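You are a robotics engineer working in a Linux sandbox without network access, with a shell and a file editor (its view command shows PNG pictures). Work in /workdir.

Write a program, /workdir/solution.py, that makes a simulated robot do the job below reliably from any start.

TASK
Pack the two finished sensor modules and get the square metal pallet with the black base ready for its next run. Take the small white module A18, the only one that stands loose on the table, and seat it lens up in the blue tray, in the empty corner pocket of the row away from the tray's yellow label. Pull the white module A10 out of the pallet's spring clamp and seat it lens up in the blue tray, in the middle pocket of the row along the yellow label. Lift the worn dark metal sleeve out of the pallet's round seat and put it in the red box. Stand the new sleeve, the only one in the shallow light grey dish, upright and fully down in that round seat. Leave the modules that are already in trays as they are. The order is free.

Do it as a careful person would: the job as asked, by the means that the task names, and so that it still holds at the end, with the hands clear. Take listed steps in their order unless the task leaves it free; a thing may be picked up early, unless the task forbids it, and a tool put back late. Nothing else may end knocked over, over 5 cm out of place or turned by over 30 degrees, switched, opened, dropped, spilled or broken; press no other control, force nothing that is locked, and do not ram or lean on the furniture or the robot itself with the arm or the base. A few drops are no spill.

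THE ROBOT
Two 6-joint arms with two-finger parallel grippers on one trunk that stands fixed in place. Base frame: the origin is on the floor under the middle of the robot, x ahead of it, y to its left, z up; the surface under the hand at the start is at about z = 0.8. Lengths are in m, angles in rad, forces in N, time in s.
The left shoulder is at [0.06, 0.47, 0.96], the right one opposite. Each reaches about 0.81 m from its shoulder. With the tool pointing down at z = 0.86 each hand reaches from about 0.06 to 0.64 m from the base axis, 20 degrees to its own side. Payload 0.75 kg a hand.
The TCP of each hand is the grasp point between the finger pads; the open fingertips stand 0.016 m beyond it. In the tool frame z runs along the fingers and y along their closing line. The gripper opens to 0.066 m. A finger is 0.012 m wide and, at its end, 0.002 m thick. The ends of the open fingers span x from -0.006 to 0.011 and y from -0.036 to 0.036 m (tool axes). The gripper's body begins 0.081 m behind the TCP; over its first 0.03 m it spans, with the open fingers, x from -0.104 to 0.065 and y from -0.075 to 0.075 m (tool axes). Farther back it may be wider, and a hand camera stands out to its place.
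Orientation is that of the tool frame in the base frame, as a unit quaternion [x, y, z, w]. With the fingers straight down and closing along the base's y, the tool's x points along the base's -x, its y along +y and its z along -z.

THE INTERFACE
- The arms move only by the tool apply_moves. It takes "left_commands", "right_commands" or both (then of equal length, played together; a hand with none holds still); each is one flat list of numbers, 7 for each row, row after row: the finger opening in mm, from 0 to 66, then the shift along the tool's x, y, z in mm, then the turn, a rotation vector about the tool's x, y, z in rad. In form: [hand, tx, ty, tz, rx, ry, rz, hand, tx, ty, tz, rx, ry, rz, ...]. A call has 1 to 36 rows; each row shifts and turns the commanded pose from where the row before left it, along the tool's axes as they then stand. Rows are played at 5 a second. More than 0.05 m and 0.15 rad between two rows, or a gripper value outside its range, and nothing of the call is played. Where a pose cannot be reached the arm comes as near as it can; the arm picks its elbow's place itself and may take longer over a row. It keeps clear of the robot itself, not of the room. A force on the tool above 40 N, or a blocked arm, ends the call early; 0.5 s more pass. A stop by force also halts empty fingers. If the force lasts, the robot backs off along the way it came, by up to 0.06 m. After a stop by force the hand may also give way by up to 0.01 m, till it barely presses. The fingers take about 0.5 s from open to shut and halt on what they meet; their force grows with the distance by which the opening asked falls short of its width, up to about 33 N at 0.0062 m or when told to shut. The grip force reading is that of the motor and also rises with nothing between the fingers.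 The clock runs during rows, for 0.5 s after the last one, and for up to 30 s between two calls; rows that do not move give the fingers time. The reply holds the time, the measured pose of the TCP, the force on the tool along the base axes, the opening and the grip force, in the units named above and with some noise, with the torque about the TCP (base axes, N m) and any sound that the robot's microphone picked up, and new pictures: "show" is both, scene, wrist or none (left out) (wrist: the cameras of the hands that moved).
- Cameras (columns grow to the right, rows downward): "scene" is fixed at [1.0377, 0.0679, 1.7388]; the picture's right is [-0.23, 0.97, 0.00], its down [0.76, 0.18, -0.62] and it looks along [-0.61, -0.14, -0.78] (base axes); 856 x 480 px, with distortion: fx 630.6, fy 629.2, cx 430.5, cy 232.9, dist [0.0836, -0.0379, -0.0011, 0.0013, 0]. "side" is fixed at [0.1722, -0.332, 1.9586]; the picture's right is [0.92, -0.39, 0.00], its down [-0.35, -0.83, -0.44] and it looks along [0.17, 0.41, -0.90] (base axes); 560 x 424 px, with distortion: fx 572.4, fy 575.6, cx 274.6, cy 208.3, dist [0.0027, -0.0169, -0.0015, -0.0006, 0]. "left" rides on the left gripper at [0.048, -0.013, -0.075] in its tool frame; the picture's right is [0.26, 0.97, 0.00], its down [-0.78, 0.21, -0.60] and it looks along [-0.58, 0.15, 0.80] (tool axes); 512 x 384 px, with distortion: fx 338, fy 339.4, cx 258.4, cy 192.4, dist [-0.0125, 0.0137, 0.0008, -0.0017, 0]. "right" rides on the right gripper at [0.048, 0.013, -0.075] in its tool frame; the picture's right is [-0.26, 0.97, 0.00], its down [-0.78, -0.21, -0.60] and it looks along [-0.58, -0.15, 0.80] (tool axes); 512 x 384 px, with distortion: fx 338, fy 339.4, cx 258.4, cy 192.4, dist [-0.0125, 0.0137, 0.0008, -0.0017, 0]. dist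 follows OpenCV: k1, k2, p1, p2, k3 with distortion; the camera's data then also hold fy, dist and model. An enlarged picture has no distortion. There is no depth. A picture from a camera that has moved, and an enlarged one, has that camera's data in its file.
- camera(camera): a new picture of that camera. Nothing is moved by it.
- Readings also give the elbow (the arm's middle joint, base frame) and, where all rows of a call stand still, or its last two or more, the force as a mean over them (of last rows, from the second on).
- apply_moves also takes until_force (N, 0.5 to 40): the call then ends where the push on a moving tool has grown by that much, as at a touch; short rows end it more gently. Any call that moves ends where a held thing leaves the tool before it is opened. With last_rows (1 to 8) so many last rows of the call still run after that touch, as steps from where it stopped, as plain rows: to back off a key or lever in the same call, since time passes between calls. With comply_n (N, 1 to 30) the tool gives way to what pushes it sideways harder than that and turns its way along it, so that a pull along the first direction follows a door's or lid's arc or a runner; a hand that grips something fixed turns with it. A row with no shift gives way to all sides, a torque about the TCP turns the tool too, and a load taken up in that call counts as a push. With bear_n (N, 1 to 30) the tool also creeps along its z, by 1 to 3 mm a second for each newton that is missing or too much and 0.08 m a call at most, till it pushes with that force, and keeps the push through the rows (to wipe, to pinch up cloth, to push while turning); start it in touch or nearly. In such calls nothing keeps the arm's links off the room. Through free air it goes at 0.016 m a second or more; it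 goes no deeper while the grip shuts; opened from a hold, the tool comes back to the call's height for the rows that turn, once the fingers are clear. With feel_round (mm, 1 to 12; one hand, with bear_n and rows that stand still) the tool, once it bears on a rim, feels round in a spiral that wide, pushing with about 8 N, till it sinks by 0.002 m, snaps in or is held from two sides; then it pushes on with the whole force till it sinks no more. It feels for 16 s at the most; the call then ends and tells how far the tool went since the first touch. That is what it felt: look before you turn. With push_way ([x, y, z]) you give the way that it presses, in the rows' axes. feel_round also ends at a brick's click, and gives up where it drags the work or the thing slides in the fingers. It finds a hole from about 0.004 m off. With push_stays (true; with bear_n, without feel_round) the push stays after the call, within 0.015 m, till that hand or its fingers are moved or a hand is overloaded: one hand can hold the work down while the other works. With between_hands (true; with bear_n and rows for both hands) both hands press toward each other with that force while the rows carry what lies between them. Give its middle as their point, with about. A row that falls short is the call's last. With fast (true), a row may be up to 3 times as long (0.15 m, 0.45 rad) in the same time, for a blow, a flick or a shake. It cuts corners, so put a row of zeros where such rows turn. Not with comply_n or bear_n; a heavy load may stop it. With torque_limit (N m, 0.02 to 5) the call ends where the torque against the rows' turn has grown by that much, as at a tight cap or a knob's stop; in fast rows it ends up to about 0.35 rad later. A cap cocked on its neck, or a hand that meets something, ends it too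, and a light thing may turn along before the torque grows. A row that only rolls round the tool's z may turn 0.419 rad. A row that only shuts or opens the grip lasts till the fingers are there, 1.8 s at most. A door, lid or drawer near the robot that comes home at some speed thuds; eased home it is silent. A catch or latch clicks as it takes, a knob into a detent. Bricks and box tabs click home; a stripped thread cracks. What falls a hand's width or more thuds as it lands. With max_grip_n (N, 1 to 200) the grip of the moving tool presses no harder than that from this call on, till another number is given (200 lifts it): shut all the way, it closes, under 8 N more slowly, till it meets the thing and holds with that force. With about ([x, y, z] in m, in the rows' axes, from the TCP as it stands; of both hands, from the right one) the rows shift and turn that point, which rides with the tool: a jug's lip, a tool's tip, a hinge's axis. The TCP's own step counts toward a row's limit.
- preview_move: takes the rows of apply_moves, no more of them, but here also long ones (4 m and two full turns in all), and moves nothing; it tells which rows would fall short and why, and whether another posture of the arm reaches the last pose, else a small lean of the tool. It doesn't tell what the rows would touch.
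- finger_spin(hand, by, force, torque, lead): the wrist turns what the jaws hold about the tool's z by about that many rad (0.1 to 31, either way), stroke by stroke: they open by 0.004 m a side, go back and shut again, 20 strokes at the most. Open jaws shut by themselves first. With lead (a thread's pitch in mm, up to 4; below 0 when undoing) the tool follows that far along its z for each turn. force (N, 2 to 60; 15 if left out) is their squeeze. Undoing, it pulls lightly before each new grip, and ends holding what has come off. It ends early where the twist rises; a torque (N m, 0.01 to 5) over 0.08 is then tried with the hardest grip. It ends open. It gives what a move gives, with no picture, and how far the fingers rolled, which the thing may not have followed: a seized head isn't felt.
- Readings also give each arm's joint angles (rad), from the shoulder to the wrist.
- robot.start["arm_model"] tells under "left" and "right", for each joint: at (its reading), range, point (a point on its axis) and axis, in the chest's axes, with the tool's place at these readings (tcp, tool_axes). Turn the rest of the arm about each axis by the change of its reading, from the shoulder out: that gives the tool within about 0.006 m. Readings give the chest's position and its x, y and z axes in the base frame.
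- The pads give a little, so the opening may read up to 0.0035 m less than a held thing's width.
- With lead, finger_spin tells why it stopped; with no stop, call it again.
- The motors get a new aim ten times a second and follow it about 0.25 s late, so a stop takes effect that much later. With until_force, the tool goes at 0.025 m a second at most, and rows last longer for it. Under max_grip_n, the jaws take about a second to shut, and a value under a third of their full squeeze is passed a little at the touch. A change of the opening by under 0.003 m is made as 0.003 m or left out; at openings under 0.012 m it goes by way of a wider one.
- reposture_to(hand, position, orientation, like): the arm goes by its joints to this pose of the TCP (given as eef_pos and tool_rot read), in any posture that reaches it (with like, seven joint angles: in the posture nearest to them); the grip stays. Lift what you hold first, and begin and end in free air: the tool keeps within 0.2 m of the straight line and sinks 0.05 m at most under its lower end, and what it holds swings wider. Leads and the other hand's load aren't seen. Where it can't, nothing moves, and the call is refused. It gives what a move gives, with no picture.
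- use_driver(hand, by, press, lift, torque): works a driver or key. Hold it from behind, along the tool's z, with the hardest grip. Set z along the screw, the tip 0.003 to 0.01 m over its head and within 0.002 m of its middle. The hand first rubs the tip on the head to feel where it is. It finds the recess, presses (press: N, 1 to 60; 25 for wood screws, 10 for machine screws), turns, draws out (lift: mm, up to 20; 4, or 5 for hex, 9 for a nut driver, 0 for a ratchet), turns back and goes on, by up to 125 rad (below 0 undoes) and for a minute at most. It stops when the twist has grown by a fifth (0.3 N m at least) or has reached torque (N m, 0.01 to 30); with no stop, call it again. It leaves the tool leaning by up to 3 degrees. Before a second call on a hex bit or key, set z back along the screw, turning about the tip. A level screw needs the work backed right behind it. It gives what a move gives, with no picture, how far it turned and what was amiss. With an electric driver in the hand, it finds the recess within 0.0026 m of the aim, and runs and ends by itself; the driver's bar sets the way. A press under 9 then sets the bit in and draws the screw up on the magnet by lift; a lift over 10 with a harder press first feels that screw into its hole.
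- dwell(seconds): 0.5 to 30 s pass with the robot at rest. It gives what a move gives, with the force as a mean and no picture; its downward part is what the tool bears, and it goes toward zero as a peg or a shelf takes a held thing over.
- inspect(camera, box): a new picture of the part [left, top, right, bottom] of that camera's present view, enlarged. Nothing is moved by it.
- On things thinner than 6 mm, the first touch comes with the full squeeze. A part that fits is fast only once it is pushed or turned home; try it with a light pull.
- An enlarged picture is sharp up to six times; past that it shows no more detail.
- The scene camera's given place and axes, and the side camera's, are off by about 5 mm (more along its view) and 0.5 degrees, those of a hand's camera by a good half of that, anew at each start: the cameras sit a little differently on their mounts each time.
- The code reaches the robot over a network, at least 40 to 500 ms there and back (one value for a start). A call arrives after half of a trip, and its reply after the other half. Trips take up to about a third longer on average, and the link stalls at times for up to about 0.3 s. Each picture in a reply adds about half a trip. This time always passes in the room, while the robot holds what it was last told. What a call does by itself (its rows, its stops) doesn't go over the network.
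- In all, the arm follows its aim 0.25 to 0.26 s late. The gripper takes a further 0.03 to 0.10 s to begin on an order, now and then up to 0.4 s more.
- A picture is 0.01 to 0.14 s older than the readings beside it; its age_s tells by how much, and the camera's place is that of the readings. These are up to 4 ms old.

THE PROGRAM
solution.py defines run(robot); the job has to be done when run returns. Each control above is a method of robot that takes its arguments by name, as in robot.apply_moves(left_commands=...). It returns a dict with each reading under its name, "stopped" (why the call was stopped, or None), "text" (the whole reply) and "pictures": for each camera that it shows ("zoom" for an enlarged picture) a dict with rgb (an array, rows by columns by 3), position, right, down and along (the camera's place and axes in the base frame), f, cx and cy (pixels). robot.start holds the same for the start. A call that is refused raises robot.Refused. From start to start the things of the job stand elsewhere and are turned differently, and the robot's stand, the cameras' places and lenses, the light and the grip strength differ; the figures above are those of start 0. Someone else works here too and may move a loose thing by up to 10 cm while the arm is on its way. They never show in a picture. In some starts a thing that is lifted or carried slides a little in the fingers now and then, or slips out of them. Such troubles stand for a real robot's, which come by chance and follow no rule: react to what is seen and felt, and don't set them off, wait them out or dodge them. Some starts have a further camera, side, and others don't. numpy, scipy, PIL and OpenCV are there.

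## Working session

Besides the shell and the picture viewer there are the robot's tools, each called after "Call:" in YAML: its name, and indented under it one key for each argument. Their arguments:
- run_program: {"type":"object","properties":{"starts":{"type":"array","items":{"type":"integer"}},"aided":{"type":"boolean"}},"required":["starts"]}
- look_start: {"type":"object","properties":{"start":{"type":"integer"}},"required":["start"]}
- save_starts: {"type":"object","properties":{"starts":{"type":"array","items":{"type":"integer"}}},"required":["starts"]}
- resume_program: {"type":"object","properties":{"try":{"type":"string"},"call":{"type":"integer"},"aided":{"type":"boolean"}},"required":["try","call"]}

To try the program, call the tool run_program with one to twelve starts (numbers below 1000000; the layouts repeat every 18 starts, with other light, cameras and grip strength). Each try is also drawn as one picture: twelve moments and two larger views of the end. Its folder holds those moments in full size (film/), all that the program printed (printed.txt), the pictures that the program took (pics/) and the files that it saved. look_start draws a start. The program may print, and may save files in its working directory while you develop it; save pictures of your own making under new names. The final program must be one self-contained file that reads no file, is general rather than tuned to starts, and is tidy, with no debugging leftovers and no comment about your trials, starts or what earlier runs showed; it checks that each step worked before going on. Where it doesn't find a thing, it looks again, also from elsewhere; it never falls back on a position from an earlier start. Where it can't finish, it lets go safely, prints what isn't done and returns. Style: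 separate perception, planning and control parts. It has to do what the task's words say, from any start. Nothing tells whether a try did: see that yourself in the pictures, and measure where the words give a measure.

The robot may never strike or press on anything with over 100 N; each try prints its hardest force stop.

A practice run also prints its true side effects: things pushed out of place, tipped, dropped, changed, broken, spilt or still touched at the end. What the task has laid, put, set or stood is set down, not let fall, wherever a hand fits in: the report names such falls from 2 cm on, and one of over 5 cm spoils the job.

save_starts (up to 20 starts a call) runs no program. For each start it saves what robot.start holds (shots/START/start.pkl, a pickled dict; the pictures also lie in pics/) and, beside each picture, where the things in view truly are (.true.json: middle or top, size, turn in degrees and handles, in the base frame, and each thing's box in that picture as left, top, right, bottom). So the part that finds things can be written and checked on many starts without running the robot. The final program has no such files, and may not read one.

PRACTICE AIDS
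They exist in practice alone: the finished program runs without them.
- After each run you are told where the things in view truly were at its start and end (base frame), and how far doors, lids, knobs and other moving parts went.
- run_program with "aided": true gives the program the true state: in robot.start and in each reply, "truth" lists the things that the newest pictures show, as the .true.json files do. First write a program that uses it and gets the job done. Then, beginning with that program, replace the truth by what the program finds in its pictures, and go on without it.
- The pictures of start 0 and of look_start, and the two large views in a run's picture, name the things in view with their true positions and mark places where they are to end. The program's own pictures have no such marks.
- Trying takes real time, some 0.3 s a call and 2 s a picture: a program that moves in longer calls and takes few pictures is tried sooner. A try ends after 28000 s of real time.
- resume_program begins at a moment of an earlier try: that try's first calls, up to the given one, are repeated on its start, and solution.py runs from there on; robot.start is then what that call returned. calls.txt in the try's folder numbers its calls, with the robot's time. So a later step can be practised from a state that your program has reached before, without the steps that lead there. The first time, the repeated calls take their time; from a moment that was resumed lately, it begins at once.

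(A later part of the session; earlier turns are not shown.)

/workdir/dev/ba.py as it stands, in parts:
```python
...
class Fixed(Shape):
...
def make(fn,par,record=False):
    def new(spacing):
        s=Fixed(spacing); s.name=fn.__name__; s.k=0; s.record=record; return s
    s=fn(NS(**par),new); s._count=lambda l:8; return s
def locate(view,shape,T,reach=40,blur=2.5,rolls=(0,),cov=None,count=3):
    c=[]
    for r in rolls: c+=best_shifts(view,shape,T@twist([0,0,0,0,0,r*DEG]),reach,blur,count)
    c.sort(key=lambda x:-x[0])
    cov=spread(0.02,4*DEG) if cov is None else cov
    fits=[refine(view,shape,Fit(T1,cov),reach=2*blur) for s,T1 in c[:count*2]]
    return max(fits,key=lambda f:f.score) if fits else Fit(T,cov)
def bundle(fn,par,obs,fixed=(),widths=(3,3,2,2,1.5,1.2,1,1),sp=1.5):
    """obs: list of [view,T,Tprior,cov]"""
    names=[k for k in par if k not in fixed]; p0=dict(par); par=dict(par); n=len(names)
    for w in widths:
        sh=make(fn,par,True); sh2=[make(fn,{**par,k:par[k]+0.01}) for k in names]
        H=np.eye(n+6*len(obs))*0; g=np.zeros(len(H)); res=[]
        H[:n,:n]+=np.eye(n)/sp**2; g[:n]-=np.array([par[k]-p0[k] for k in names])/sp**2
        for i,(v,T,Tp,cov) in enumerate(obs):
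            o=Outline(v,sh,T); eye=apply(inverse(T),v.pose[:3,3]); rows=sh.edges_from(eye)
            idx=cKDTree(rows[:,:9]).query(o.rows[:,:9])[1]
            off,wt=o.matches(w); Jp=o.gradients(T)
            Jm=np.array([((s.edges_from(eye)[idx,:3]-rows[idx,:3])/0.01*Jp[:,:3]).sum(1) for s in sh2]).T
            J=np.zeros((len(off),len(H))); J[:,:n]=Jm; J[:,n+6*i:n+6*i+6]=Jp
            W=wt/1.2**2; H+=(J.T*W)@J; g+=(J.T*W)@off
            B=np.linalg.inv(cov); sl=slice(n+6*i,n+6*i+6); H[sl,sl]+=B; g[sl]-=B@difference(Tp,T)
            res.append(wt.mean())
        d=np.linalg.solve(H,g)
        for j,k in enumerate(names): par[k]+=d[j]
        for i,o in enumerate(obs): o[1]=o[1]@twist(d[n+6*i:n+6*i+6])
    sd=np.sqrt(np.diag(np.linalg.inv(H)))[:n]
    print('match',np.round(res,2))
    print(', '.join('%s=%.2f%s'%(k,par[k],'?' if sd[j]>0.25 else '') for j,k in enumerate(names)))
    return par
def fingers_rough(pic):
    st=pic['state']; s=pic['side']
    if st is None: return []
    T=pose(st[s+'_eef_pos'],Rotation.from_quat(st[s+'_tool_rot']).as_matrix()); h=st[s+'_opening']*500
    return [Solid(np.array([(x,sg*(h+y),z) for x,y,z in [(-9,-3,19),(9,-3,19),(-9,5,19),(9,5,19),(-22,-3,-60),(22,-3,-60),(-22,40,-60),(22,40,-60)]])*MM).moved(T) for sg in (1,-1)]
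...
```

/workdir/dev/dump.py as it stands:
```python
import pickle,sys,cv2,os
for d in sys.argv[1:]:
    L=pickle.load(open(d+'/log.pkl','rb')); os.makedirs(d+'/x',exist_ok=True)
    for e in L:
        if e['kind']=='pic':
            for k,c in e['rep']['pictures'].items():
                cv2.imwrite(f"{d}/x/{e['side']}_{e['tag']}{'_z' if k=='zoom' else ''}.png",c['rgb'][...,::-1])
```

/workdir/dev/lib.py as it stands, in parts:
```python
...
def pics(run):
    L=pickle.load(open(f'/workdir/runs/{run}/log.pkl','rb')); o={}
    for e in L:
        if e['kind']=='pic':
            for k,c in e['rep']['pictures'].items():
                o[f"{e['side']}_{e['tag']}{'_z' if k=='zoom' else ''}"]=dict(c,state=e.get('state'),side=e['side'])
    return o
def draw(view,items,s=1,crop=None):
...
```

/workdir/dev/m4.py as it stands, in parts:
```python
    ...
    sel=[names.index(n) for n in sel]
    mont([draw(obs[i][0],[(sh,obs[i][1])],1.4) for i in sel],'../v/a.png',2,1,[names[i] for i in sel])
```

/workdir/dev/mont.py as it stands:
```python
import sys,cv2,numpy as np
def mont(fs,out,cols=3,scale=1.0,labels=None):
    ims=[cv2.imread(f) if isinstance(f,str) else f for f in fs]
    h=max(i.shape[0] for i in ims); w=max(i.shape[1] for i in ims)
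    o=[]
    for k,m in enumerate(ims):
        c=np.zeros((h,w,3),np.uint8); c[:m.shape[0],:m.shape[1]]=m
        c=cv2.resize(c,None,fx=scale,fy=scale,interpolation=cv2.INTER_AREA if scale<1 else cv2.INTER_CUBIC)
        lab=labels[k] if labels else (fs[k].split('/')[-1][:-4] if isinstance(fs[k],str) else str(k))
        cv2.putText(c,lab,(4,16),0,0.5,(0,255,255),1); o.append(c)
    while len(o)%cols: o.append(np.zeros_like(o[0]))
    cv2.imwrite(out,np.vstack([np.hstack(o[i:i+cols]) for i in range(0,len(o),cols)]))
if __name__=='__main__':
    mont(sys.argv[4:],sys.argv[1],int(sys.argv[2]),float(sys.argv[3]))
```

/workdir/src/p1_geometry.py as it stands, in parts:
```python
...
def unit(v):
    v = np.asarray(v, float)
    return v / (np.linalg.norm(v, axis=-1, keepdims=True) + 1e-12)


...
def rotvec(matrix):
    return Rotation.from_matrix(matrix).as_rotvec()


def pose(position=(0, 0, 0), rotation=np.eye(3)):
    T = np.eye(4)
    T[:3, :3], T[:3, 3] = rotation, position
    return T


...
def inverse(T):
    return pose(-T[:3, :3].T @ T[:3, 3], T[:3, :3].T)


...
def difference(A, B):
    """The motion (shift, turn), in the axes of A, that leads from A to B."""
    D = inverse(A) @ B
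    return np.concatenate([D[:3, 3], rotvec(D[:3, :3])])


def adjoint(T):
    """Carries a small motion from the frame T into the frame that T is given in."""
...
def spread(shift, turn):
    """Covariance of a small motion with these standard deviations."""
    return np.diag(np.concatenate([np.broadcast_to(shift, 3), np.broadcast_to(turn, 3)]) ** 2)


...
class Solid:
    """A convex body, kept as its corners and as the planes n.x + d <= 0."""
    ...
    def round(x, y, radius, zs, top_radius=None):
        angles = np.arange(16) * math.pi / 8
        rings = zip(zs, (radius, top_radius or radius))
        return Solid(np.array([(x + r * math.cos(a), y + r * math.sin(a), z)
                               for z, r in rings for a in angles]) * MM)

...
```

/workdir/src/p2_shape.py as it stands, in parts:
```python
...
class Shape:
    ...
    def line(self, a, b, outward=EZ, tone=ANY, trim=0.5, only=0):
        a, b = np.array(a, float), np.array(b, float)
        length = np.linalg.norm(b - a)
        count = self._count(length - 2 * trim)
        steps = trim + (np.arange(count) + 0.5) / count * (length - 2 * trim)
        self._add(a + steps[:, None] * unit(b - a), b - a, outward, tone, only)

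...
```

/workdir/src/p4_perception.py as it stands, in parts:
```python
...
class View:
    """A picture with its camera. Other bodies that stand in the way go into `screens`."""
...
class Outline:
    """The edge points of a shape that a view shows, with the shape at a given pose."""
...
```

Call:
run_program:
  starts: [12,1]
  aided: true

```text
start 12: the program ran to its end; ended at 101 s after 67 calls; force stops 0; side effects: none; picture: runs/005_start12/film.png
truly, at the start (base frame, m): sensor module middle [0.411, 0.008, 0.814], turned 11.0 degrees; blue module tray back right pocket top [0.316, -0.124, 0.805], turned -90.0 degrees; sensor module middle [0.249, 0.126, 0.872], turned -90.0 degrees; blue module tray front middle pocket top [0.262, -0.07, 0.805], turned -90.0 degrees; worn lens sleeve middle [0.3, 0.142, 0.858], turned -90.0 degrees; red reject box middle [0.389, 0.359, 0.817], turned 4.0 degrees; lens sleeve middle [0.474, 0.185, 0.815], turned -90.0 degrees; round pallet seat top [0.3, 0.142, 0.847], turned -90.0 degrees; pressure knob middle [0.535, 0.37, 0.866], turned to 0.0 degrees (shut -90.0, open 45.0); sensor module middle [0.316, -0.016, 0.819], turned -90.0 degrees; blue module tray middle [0.289, -0.07, 0.807], turned -90.0 degrees; nest jaw middle [0.259, 0.095, 0.852], slid to 0.0004 (shut 0.0, open 0.006); air valve lever middle [0.535, 0.471, 0.865], turned to 0.0 degrees (shut 0.0, open 90.0); sleeve dish middle [0.474, 0.185, 0.808], turned -86.0 degrees; workpiece pallet middle [0.279, 0.13, 0.835], turned -90.0 degrees; hex key middle [0.579, 0.17, 0.802], turned -78.0 degrees
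truly, at the end (base frame, m): sensor module middle [0.411, 0.008, 0.814], turned 11.0 degrees; blue module tray back right pocket top [0.316, -0.124, 0.805], turned -90.0 degrees; sensor module middle [0.249, 0.126, 0.872], turned -90.0 degrees; blue module tray front middle pocket top [0.262, -0.07, 0.805], turned -90.0 degrees; worn lens sleeve middle [0.3, 0.142, 0.858], turned -90.0 degrees; red reject box middle [0.389, 0.359, 0.817], turned 4.0 degrees; lens sleeve middle [0.474, 0.185, 0.815], turned -90.0 degrees; round pallet seat top [0.3, 0.142, 0.847], turned -90.0 degrees; workpiece pallet middle [0.279, 0.13, 0.835], turned -90.0 degrees; nest jaw middle [0.259, 0.095, 0.852], slid to 0.0004 (shut 0.0, open 0.006); sleeve dish middle [0.474, 0.185, 0.808], turned -86.0 degrees; sensor module middle [0.316, -0.016, 0.819], turned -90.0 degrees; hex key middle [0.579, 0.17, 0.802], turned -78.0 degrees; blue module tray middle [0.289, -0.07, 0.807], turned -90.0 degrees; pressure knob middle [0.535, 0.37, 0.866], turned to 0.0 degrees (shut -90.0, open 45.0); trim dial middle [0.5, -0.468, 0.849], turned to 0.0 degrees (shut -90.0, open 90.0)
truly, parts that move: pressure knob turns from -90 (shut) to 45 (open) degrees: 0 at the start, 0 to 0 on the way, 0 at the end; nest jaw slides from 0 (shut) to 6 (open) mm: 0.4 at the start, 0.4 to 0.4 on the way, 0.4 at the end; air valve lever turns from 0 (shut) to 90 (open) degrees: 0 at the start, 0 to 0 on the way, 0 at the end; alcohol dispenser dish slides from 0 (shut) to 5 (open) mm: -0 at the start, -0 to -0 on the way, -0 at the end; trim dial turns from -90 (shut) to 90 (open) degrees: 0 at the start, 0 to 0 on the way, 0 at the end; store button slides from 0 (shut) to 3 (open) mm: -0 at the start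, -0 to -0 on the way, -0 at the end

start 1: the program ran to its end; ended at 83 s after 67 calls; force stops 0; side effects: none; picture: runs/005_start1/film.png
truly, at the start (base frame, m): sensor module middle [0.602, 0.039, 0.814], turned -76.0 degrees; blue module tray back right pocket top [0.362, -0.124, 0.805], turned -90.0 degrees; sensor module middle [0.295, 0.126, 0.872], turned -90.0 degrees; blue module tray front middle pocket top [0.308, -0.07, 0.805], turned -90.0 degrees; worn lens sleeve middle [0.346, 0.142, 0.858], turned -90.0 degrees; red reject box middle [0.323, 0.372, 0.817], turned -167.0 degrees; lens sleeve middle [0.52, 0.185, 0.815], turned -90.0 degrees; round pallet seat top [0.346, 0.142, 0.847], turned -90.0 degrees; sensor module middle [0.362, -0.016, 0.819], turned -90.0 degrees; blue module tray middle [0.335, -0.07, 0.807], turned -90.0 degrees; nest jaw middle [0.305, 0.095, 0.852], slid to 0.0004 (shut 0.0, open 0.006); workpiece pallet middle [0.325, 0.13, 0.835], turned -90.0 degrees; sensor module middle [0.522, -0.269, 0.819], turned -88.0 degrees; sensor module middle [0.576, -0.267, 0.819], turned -88.0 degrees; sensor module middle [0.523, -0.323, 0.819], turned -88.0 degrees; black module tray middle [0.55, -0.322, 0.807], turned -88.0 degrees
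truly, at the end (base frame, m): sensor module middle [0.602, 0.039, 0.814], turned -76.0 degrees; blue module tray back right pocket top [0.362, -0.124, 0.805], turned -90.0 degrees; sensor module middle [0.295, 0.126, 0.872], turned -90.0 degrees; blue module tray front middle pocket top [0.308, -0.07, 0.805], turned -90.0 degrees; worn lens sleeve middle [0.346, 0.142, 0.858], turned -90.0 degrees; red reject box middle [0.323, 0.372, 0.817], turned -167.0 degrees; lens sleeve middle [0.52, 0.185, 0.815], turned -90.0 degrees; round pallet seat top [0.346, 0.142, 0.847], turned -90.0 degrees; workpiece pallet middle [0.325, 0.13, 0.835], turned -90.0 degrees; nest jaw middle [0.305, 0.095, 0.852], slid to 0.0004 (shut 0.0, open 0.006); sensor module middle [0.362, -0.016, 0.819], turned -90.0 degrees; sleeve dish middle [0.52, 0.185, 0.808], turned -86.0 degrees; blue module tray middle [0.335, -0.07, 0.807], turned -90.0 degrees; hex key middle [0.625, 0.17, 0.802], turned -78.0 degrees; pressure knob middle [0.585, 0.37, 0.866], turned to 0.0 degrees (shut -90.0, open 45.0); air valve lever middle [0.585, 0.471, 0.865], turned to 0.0 degrees (shut 0.0, open 90.0)
truly, parts that move: nest jaw slides from 0 (shut) to 6 (open) mm: 0.4 at the start, 0.4 to 0.4 on the way, 0.4 at the end; trim dial turns from -90 (shut) to 90 (open) degrees: 0 at the start, 0 to 0 on the way, 0 at the end; store button slides from 0 (shut) to 3 (open) mm: -0 at the start, -0 to -0 on the way, -0 at the end; air valve lever turns from 0 (shut) to 90 (open) degrees: 0 at the start, 0 to 0 on the way, 0 at the end; pressure knob turns from -90 (shut) to 45 (open) degrees: 0 at the start, 0 to 0 on the way, 0 at the end; alcohol dispenser dish slides from 0 (shut) to 5 (open) mm: -0 at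 the start, -0 to -0 on the way, -0 at the end; return button slides from 0 (shut) to 3 (open) mm: -0 at the start, -0 to -0 on the way, -0 at the end
```

```bash
cd /workdir; python3 dev/dump.py runs/005_*; X=runs/005_start12/x; python3 dev/mont.py v/a.png 3 1 $X/left_f{66,36,12}.png $X/right_f{66,36,12}.png $X/left_dish{30,-90,-150}_z.png;  python3 dev/mont.py v/b.png 2 1 $X/scene_grip{0,-90}_z.png $X/scene_grip-180_z.png runs/005_start1/x/scene_grip0_z.png
```

```text
(no output)
```

View /workdir/v/a.png

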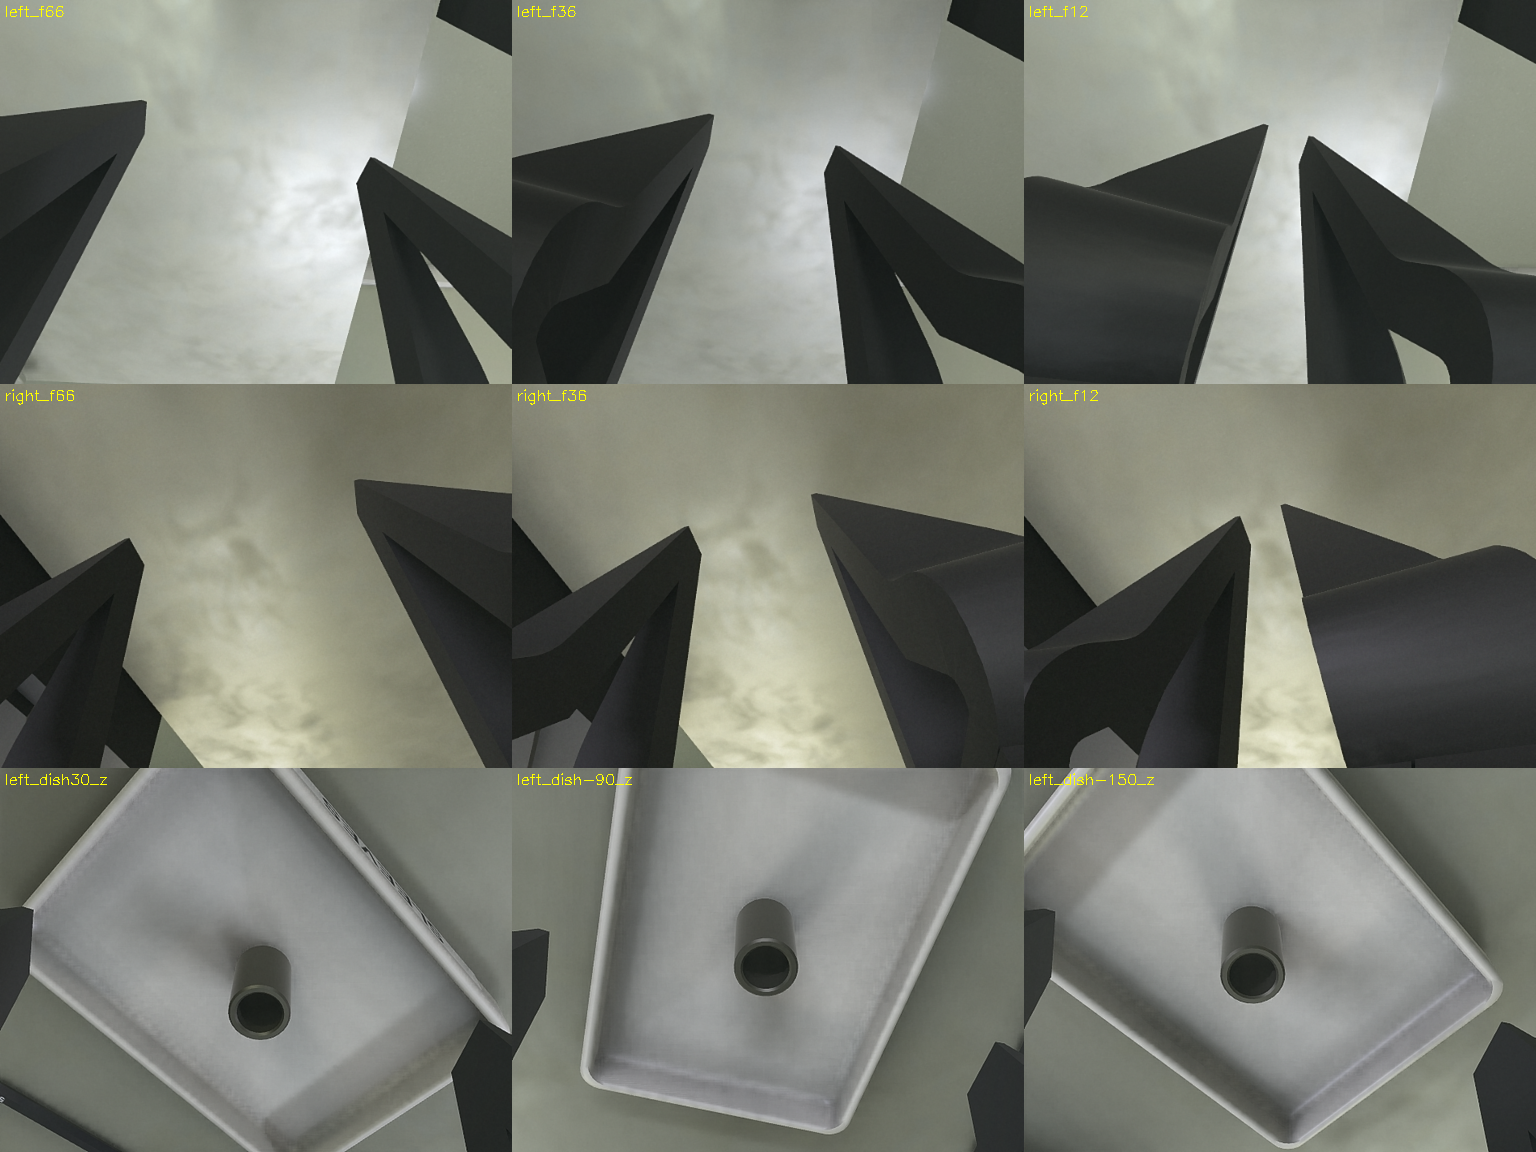

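View /workdir/v/b.png

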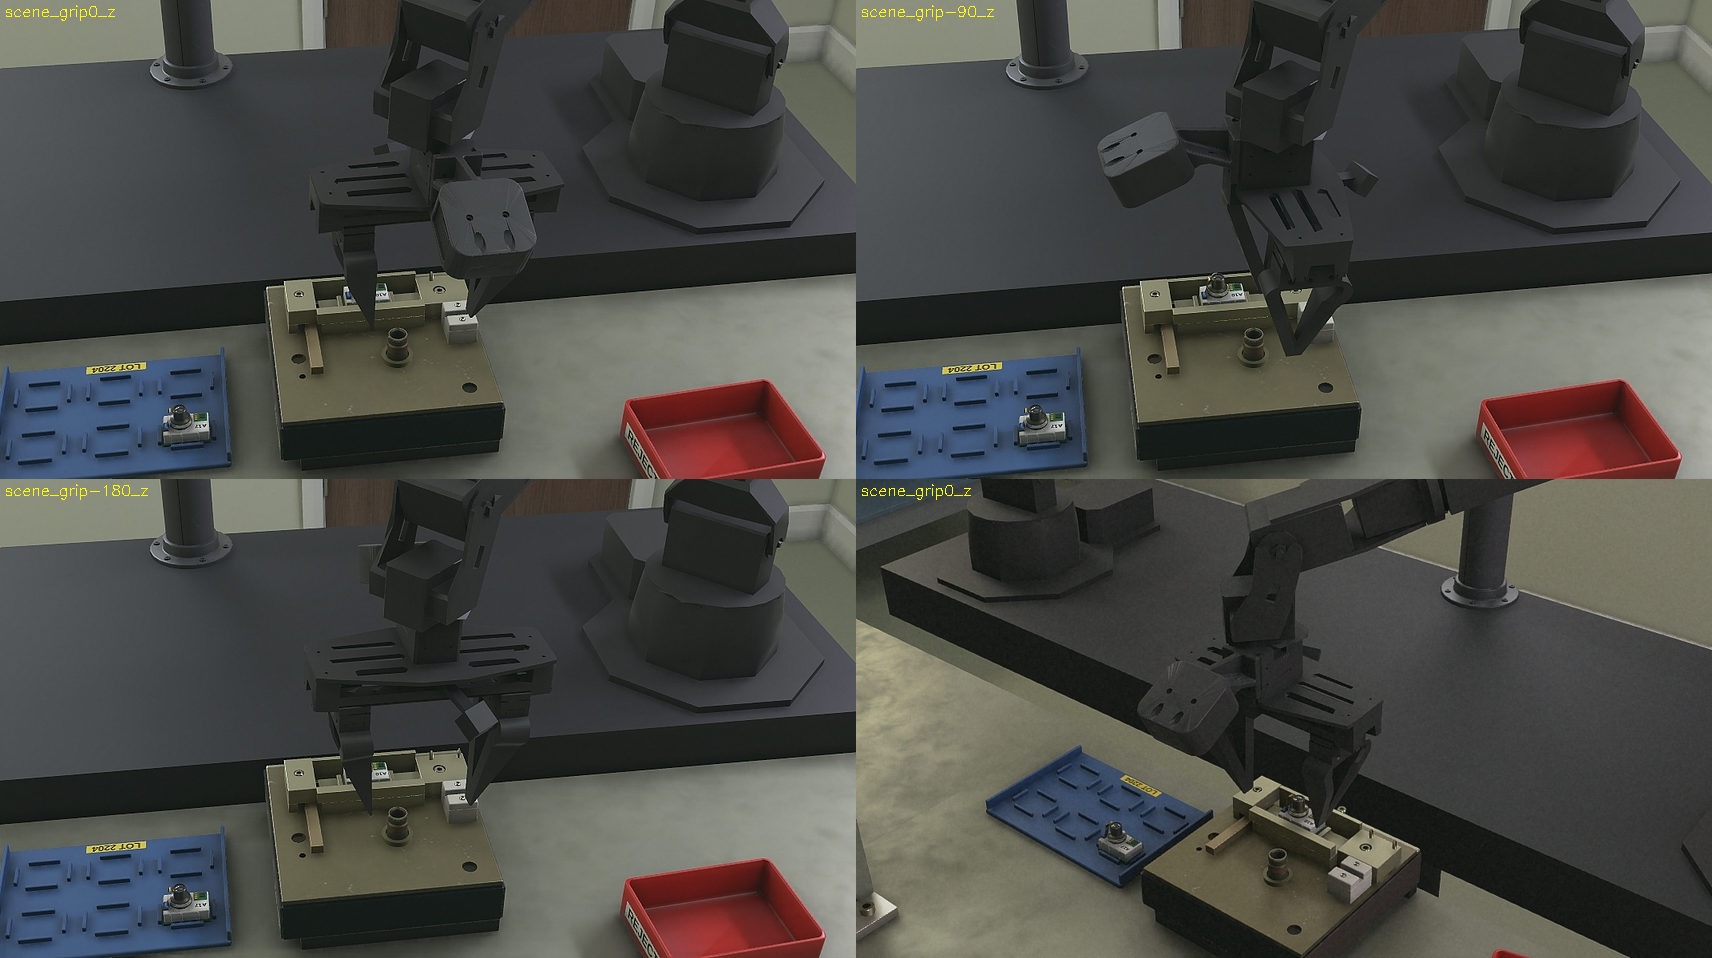

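```bash
cd /workdir/dev; python3 - <<'E'
s=open('ba.py').read()
s=s.replace("""        sh=make(fn,par,True); sh2=[make(fn,{**par,k:par[k]+0.01}) for k in names]
""","""        cache={}
""")
s=s.replace("""            o=Outline(v,sh,T); eye""","""            ex=getattr(v,'extra',{}); key=str(ex)
            if key not in cache: cache[key]=(make(fn,{**par,**ex},True),[make(fn,{**par,**ex,k:par[k]+0.01}) for k in names])
            sh,sh2=cache[key]
            o=Outline(v,sh,T); eye""")
open('ba.py','w').write(s)
E
cat > m5.py <<'E'
from ba import *
def fing(p,new):
    s=new(1.2)
    for sg in (1,-1):
        P=lambda x,t,z:(x,sg*(p.h+p.g+t),z)
        a,b,c,d=P(-6,p.t0,16),P(p.x1,p.t0,16),P(p.x1,p.t1,16),P(-6,p.t1,16)
        z=-20
        e,f,g,h=P(p.e,p.te,z),P(p.f,p.te,z),P(p.gx,p.gt,z),P(p.e,p.gt,z)
        s.solids.append(Solid(np.array([a,b,c,d,e,f,g,h])*MM))
        s.line(a,b,-sg*EY,DARK,1,0); s.line(a,e,unit([-1,-sg,0]),DARK,1); s.line(c,g,unit([1,sg,1]),DARK,1); s.line(b,c,EZ,DARK,.3)
    return s
par=dict(g=0,t0=0,x1=6,t1=2,e=-14,te=0,f=24,gx=24,gt=14)
def toolpose(st,s): return pose(st[s+'_eef_pos'],Rotation.from_quat(st[s+'_tool_rot']).as_matrix())
obs=[];names=[]
L=[]
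for st in (12,1):
    for k,pic in pics(f'005_start{st}').items():
        if '_f' in k and not k.endswith('f0') and not k.endswith('12'): L.append((f'{st}{k}',pic,pic['state'],pic['side']))
for i in range(18):
    s=pickle.load(open(f'../shots/{i}/start.pkl','rb'))
    for side in ('left','right'): L.append((f's{i}{side}',s['pictures'][side],s,side))
for n,pic,st,side in L:
    v=View(pic); T=toolpose(st,side); v.pose=inverse(T)@v.pose; v.extra=dict(h=st[side+'_opening']*500); v.side=side
    sh=make(fing,{**par,**v.extra},True)
    C=adjoint(v.pose); cov=C@spread([.003,.003,.004],.3*DEG)@C.T
    f=locate(v,sh,np.eye(4),reach=30,blur=2.5,cov=cov)
    obs.append([v,f.pose,np.eye(4),cov]); names.append(n)
par=bundle(fing,par,obs,fixed=('t0','f'),sp=4,widths=(8,6,4,3,2,1.5,1,1))
for n,o in zip(names,obs):
    if n[0]!='s' or int(n[1:-4].rstrip('r'))<3: print(n,round(o[0].extra['h']*2,1),(difference(np.eye(4),o[1])*[1e3,1e3,1e3,57.3,57.3,57.3]).round(1))
for side in ('left','right'):
    D=np.array([difference(np.eye(4),o[1])*[1e3,1e3,1e3,57.3,57.3,57.3] for n,o in zip(names,obs) if n[0]=='s' and side in n]); print(side,D.mean(0),D.std(0))
    C=np.array([np.r_[o[0].pose[:3,3]*1000,rotvec(o[0].pose[:3,:3])] for n,o in zip(names,obs) if n[0]=='s' and side in n]); print(C.mean(0).round(4).tolist(),C.std(0))
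sel=[names.index(n) for n in ('12left_f66','12left_f22','1right_f36')]
mont([draw(obs[i][0],[(make(fing,{**par,**obs[i][0].extra},True),obs[i][1])],1) for i in sel],'../v/a.png',3,1,[names[i] for i in sel])
E
python3 m5.py
```

```text
match [0.84 0.82 0.82 0.82 0.79 0.84 0.84 0.84 0.83 0.83 0.83 0.83 0.82 0.84 0.84 0.84 0.76 0.69 0.81 0.72 0.79 0.71 0.76 0.81 0.83 0.68 0.77 0.63 0.83 0.64 0.72 0.76 0.77
 0.7  0.83 0.72 0.61 0.73 0.82 0.7  0.73 0.75 0.82 0.71 0.45 0.73 0.8  0.78 0.74 0.78 0.74 0.83]
g=0.29, x1=4.08, t1=1.95?, e=-19.14, te=3.70, gx=23.60?, gt=14.07?
12left_f66 66.0 [ 2.9  0.1 -2.4  0.   0.1  0.1]
12left_f50 50.0 [ 3.   0.2 -2.1  0.1  0.1  0. ]
12left_f36 36.0 [ 2.7  0.3 -1.6  0.1  0.  -0.1]
12left_f22 22.0 [ 1.9  0.5 -0.3  0.1  0.  -0.1]
12right_f66 66.0 [ 3.6 -4.2 -2.   0.3  0.  -0.2]
12right_f50 50.0 [ 3.4 -4.1 -1.8  0.4  0.  -0.1]
12right_f36 36.0 [ 3.1 -4.2 -1.4  0.3  0.  -0.1]
12right_f22 22.0 [ 2.5 -4.2 -0.1  0.3  0.1 -0.1]
1left_f66 65.9 [ 4.5  0.8  2.1 -0.1  0.1  0.1]
1left_f50 49.9 [ 4.7  0.7  2.5 -0.2  0.1  0.1]
1left_f36 36.0 [ 4.3  0.9  3.  -0.1  0.1  0. ]
1left_f22 22.1 [ 3.4  1.3  4.4 -0.1  0.1  0. ]
1right_f66 65.9 [ 4.7  2.9  0.5 -0.2  0.1 -0. ]
1right_f50 49.9 [ 4.2  2.9  1.  -0.2  0.1  0. ]
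1right_f36 36.0 [ 3.8  2.7  1.3 -0.3  0.   0.1]
1right_f22 22.1 [ 3.   2.5  3.1 -0.2  0.1  0.1]
s0left 66.1 [-1.3  3.3  0.8  0.1 -0.1 -0.1]
s0right 66.1 [ 3.5  2.4 -0.2 -0.1  0.1 -0. ]
s1left 65.9 [ 4.9  1.6  2.4 -0.1  0.1  0.1]
s1right 65.9 [ 3.1  4.1  0.4 -0.3  0.1  0. ]
s2left 66.0 [ 2.3 -1.   2.7  0.1  0.1  0. ]
s2right 66.0 [ 3.3 -1.3  2.7  0.   0.1  0. ]
left [ 3.183  0.242  0.888  0.001  0.064 -0.001] [2.02  1.901 2.016 0.1   0.061 0.101]
[48.0674, -12.792, -74.7257, -0.5436, -0.4184, 1.2642] [0.465 0.458 0.165 0.002 0.001 0.001]
right [ 2.794 -0.358  1.412  0.026  0.04  -0.052] [3.064 2.263 3.237 0.167 0.046 0.112]
[48.0213, 12.8436, -73.9354, -0.4472, -0.5823, 1.7596] [0.662 0.758 0.148 0.002 0.002 0.001]
```

View /workdir/v/a.png

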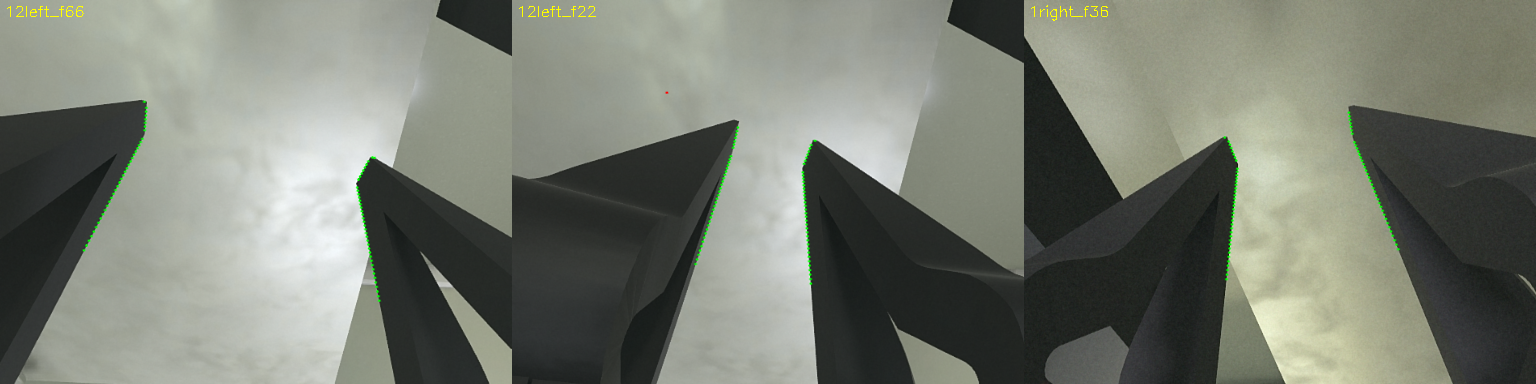

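```bash
cd /workdir && ls && ls src dev runs && cat src/p1_geometry.py src/p2_shape.py
```

```text
dev
pics
runs
shots
solution.py
src
start0
tab.py
v
dev:
an1.py
ba.py
base.py
dump.py
e1.py
e2.py
e3.py
e4.py
kin0.py
lib.py
m1.py
m2.py
m3.py
m4.py
m5.py
module.pkl
mont.py
reach.py
tray.pkl

runs:
002_start2
003_start12
004_start12
004_start14
004_start5
004_start9
005_start1
005_start12

src:
p1_geometry.py
p2_shape.py
p4_perception.py
"""Packs two sensor modules into the blue tray and changes the sleeve of the pallet.

Parts: geometry, shapes of the things, perception, planning, control, the job.
Poses are 4x4 matrices. The shapes are written in millimetres, all else in metres.
"""
import itertools
import math

import cv2
import numpy as np
from scipy.spatial import ConvexHull
from scipy.spatial.transform import Rotation

MM = 0.001
DEG = math.pi / 180
TABLE = 0.8
EX, EY, EZ = np.eye(3)


# ======================================================================== geometry

def unit(v):
    v = np.asarray(v, float)
    return v / (np.linalg.norm(v, axis=-1, keepdims=True) + 1e-12)


def rot(vector):
    return cv2.Rodrigues(np.asarray(vector, float))[0]


def rotvec(matrix):
    return Rotation.from_matrix(matrix).as_rotvec()


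def pose(position=(0, 0, 0), rotation=np.eye(3)):
    T = np.eye(4)
    T[:3, :3], T[:3, 3] = rotation, position
    return T


def standing(x, y, yaw=0.0, z=TABLE):
    return pose((x, y, z), rot(yaw * EZ))


def inverse(T):
    return pose(-T[:3, :3].T @ T[:3, 3], T[:3, :3].T)


def apply(T, points):
    return np.asarray(points, float) @ T[:3, :3].T + T[:3, 3]


def shifted(T, shift):
    return pose(shift) @ T


def twist(step):
    """The small motion (shift, turn) as a pose."""
    return pose(step[:3], rot(step[3:]))


def difference(A, B):
    """The motion (shift, turn), in the axes of A, that leads from A to B."""
    D = inverse(A) @ B
    return np.concatenate([D[:3, 3], rotvec(D[:3, :3])])


def adjoint(T):
    """Carries a small motion from the frame T into the frame that T is given in."""
    R = T[:3, :3]
    A = np.zeros((6, 6))
    A[:3, :3] = A[3:, 3:] = R
    A[:3, 3:] = np.cross(T[:3, 3], R.T).T
    return A


def spread(shift, turn):
    """Covariance of a small motion with these standard deviations."""
    return np.diag(np.concatenate([np.broadcast_to(shift, 3), np.broadcast_to(turn, 3)]) ** 2)


def yaw_of(T):
    return math.atan2(T[1, 0], T[0, 0])


def angle_between(a, b):
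    return math.acos(float(np.clip(unit(a) @ unit(b), -1, 1)))


def wrap(angle):
    return (angle + math.pi) % (2 * math.pi) - math.pi


class Solid:
    """A convex body, kept as its corners and as the planes n.x + d <= 0."""

    def __init__(self, corners, planes=None):
        self.corners = np.asarray(corners, float)
        if planes is None:
            planes = ConvexHull(self.corners).equations
            planes = planes[np.unique(planes.round(5) + 0.0, axis=0, return_index=True)[1]]
        self.planes = planes

    @staticmethod
    def box(xs, ys, zs):
        return Solid(np.array(list(itertools.product(xs, ys, zs))) * MM)

    @staticmethod
    def round(x, y, radius, zs, top_radius=None):
        angles = np.arange(16) * math.pi / 8
        rings = zip(zs, (radius, top_radius or radius))
        return Solid(np.array([(x + r * math.cos(a), y + r * math.sin(a), z)
                               for z, r in rings for a in angles]) * MM)

    def moved(self, T):
        normals = self.planes[:, :3] @ T[:3, :3].T
        return Solid(apply(T, self.corners), np.c_[normals, self.planes[:, 3] - normals @ T[:3, 3]])

    def distance(self, points):
        """Distance of points from the body (a lower bound near its edges; below 0 inside)."""
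        return (points @ self.planes[:, :3].T + self.planes[:, 3]).max(axis=-1)

    def hides(self, eye, points, grown):
        """Which lines of sight from the eye to the points pass through the body."""
        at_eye = self.planes[:, :3] @ eye + self.planes[:, 3] - grown
        at_points = points @ self.planes[:, :3].T + self.planes[:, 3] - grown
        slope = at_points - at_eye
        crossing = -at_eye / np.where(np.abs(slope) < 1e-12, 1e-12, slope)
        enters = np.where(slope < 0, crossing, 0).max(axis=1)
        leaves = np.where(slope >= 0, crossing, 1).min(axis=1)
        return np.maximum(enters, 0) < np.minimum(leaves, 1)


# ======================================================================== shapes

# How the colour (log RGB) inside an edge differs from the colour outside; zeros if not known.
ANY = np.zeros(3)
BRIGHT = unit([1, 1, 1])
DARK = -BRIGHT
GREEN = unit([-0.8, 0.7, -0.1])
DEEP_GREEN = unit([-1, -0.4, -0.7])
BLUE = unit([-1, -0.2, 0.7])
YELLOW = unit([1, 0.5, -0.8])
RED = unit([0.5, -0.8, -0.8])
# Some edges only show where their outward side faces the eye, others only where it faces away.
NEAR, FAR = 1, -1


class Shape:
    """What a thing looks like: points along its edges, and the bodies that can hide them."""

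    def __init__(self, spacing):
        self.spacing = spacing
        self.rows = np.zeros((0, 13))
        self.solids = []
        self.barrels = []

    @staticmethod
    def _rows(points, along, outward, tone, only=0):
        parts = np.broadcast_arrays(points * MM, unit(along), unit(outward), tone)
        return np.c_[np.hstack(parts), np.full(len(points), only)]

    def _add(self, *edge):
        self.rows = np.vstack([self.rows, self._rows(*edge)])

    def _count(self, length):
        return max(2, round(length / self.spacing))

    def line(self, a, b, outward=EZ, tone=ANY, trim=0.5, only=0):
        a, b = np.array(a, float), np.array(b, float)
        length = np.linalg.norm(b - a)
        count = self._count(length - 2 * trim)
        steps = trim + (np.arange(count) + 0.5) / count * (length - 2 * trim)
        self._add(a + steps[:, None] * unit(b - a), b - a, outward, tone, only)

    def rectangle(self, xs, ys, z, tone=ANY, trim=0.5, below=False, sides="xXyY", only=0):
        """The outline of a level face; with below, the lower edges of four upright faces."""
        (x0, x1), (y0, y1) = xs, ys
        edges = {"x": ((x0, y0, z), (x0, y1, z), -EX), "X": ((x1, y0, z), (x1, y1, z), EX),
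                 "y": ((x0, y0, z), (x1, y0, z), -EY), "Y": ((x0, y1, z), (x1, y1, z), EY)}
        for a, b, outward in (edges[side] for side in sides):
            self.line(a, b, -EZ if below else outward, tone, trim, only)

    def circle(self, x, y, z, radius, tone=ANY, only=0):
        count = max(8, self._count(2 * math.pi * radius))
        angles = np.arange(count) * 2 * math.pi / count
        radial = np.c_[np.cos(angles), np.sin(angles), np.zeros(count)]
        self._add((x, y, z) + radius * radial, np.cross(EZ, radial), radial, tone, only)

    def block(self, xs, ys, zs, top=ANY, foot=ANY, upright=True, trim=0.5):
        self.solids.append(Solid.box(xs, ys, zs))
        if top is not None:
            self.rectangle(xs, ys, zs[1], top, trim)
        if foot is not None:
            self.rectangle(xs, ys, zs[0], foot, trim, below=True)
        if upright:
            for x, y in itertools.product(xs, ys):
                self.line((x, y, zs[0]), (x, y, zs[1]), EX, ANY, trim)

    def barrel(self, x, y, radius, zs, tone=ANY):
        """An upright cylinder, whose outline depends on where it is seen from."""
        self.solids.append(Solid.round(x, y, radius, zs))
        self.barrels.append((np.array([x, y, 0.0]) * MM, radius * MM, zs, tone))

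    def edges_from(self, eye):
        """Rows of (point, direction, outward, tone, near or far), with the outlines as seen from the eye."""
        rows = [self.rows]
        for centre, radius, (z0, z1), tone in self.barrels:
            toward = (eye - centre) * (1, 1, 0)
            cosine = radius / max(np.linalg.norm(toward), 1e-6)
            if cosine > 0.7:
                continue
            count = self._count(z1 - z0)
            heights = z0 + (np.arange(count) + 0.5) / count * (z1 - z0)
            for sine in (math.sqrt(1 - cosine ** 2), -math.sqrt(1 - cosine ** 2)):
                outward = cosine * unit(toward) + sine * np.cross(EZ, unit(toward))
                points = (centre + radius * outward) / MM + heights[:, None] * EZ
                rows.append(self._rows(points, EZ, outward, tone))
        return np.vstack(rows)
```

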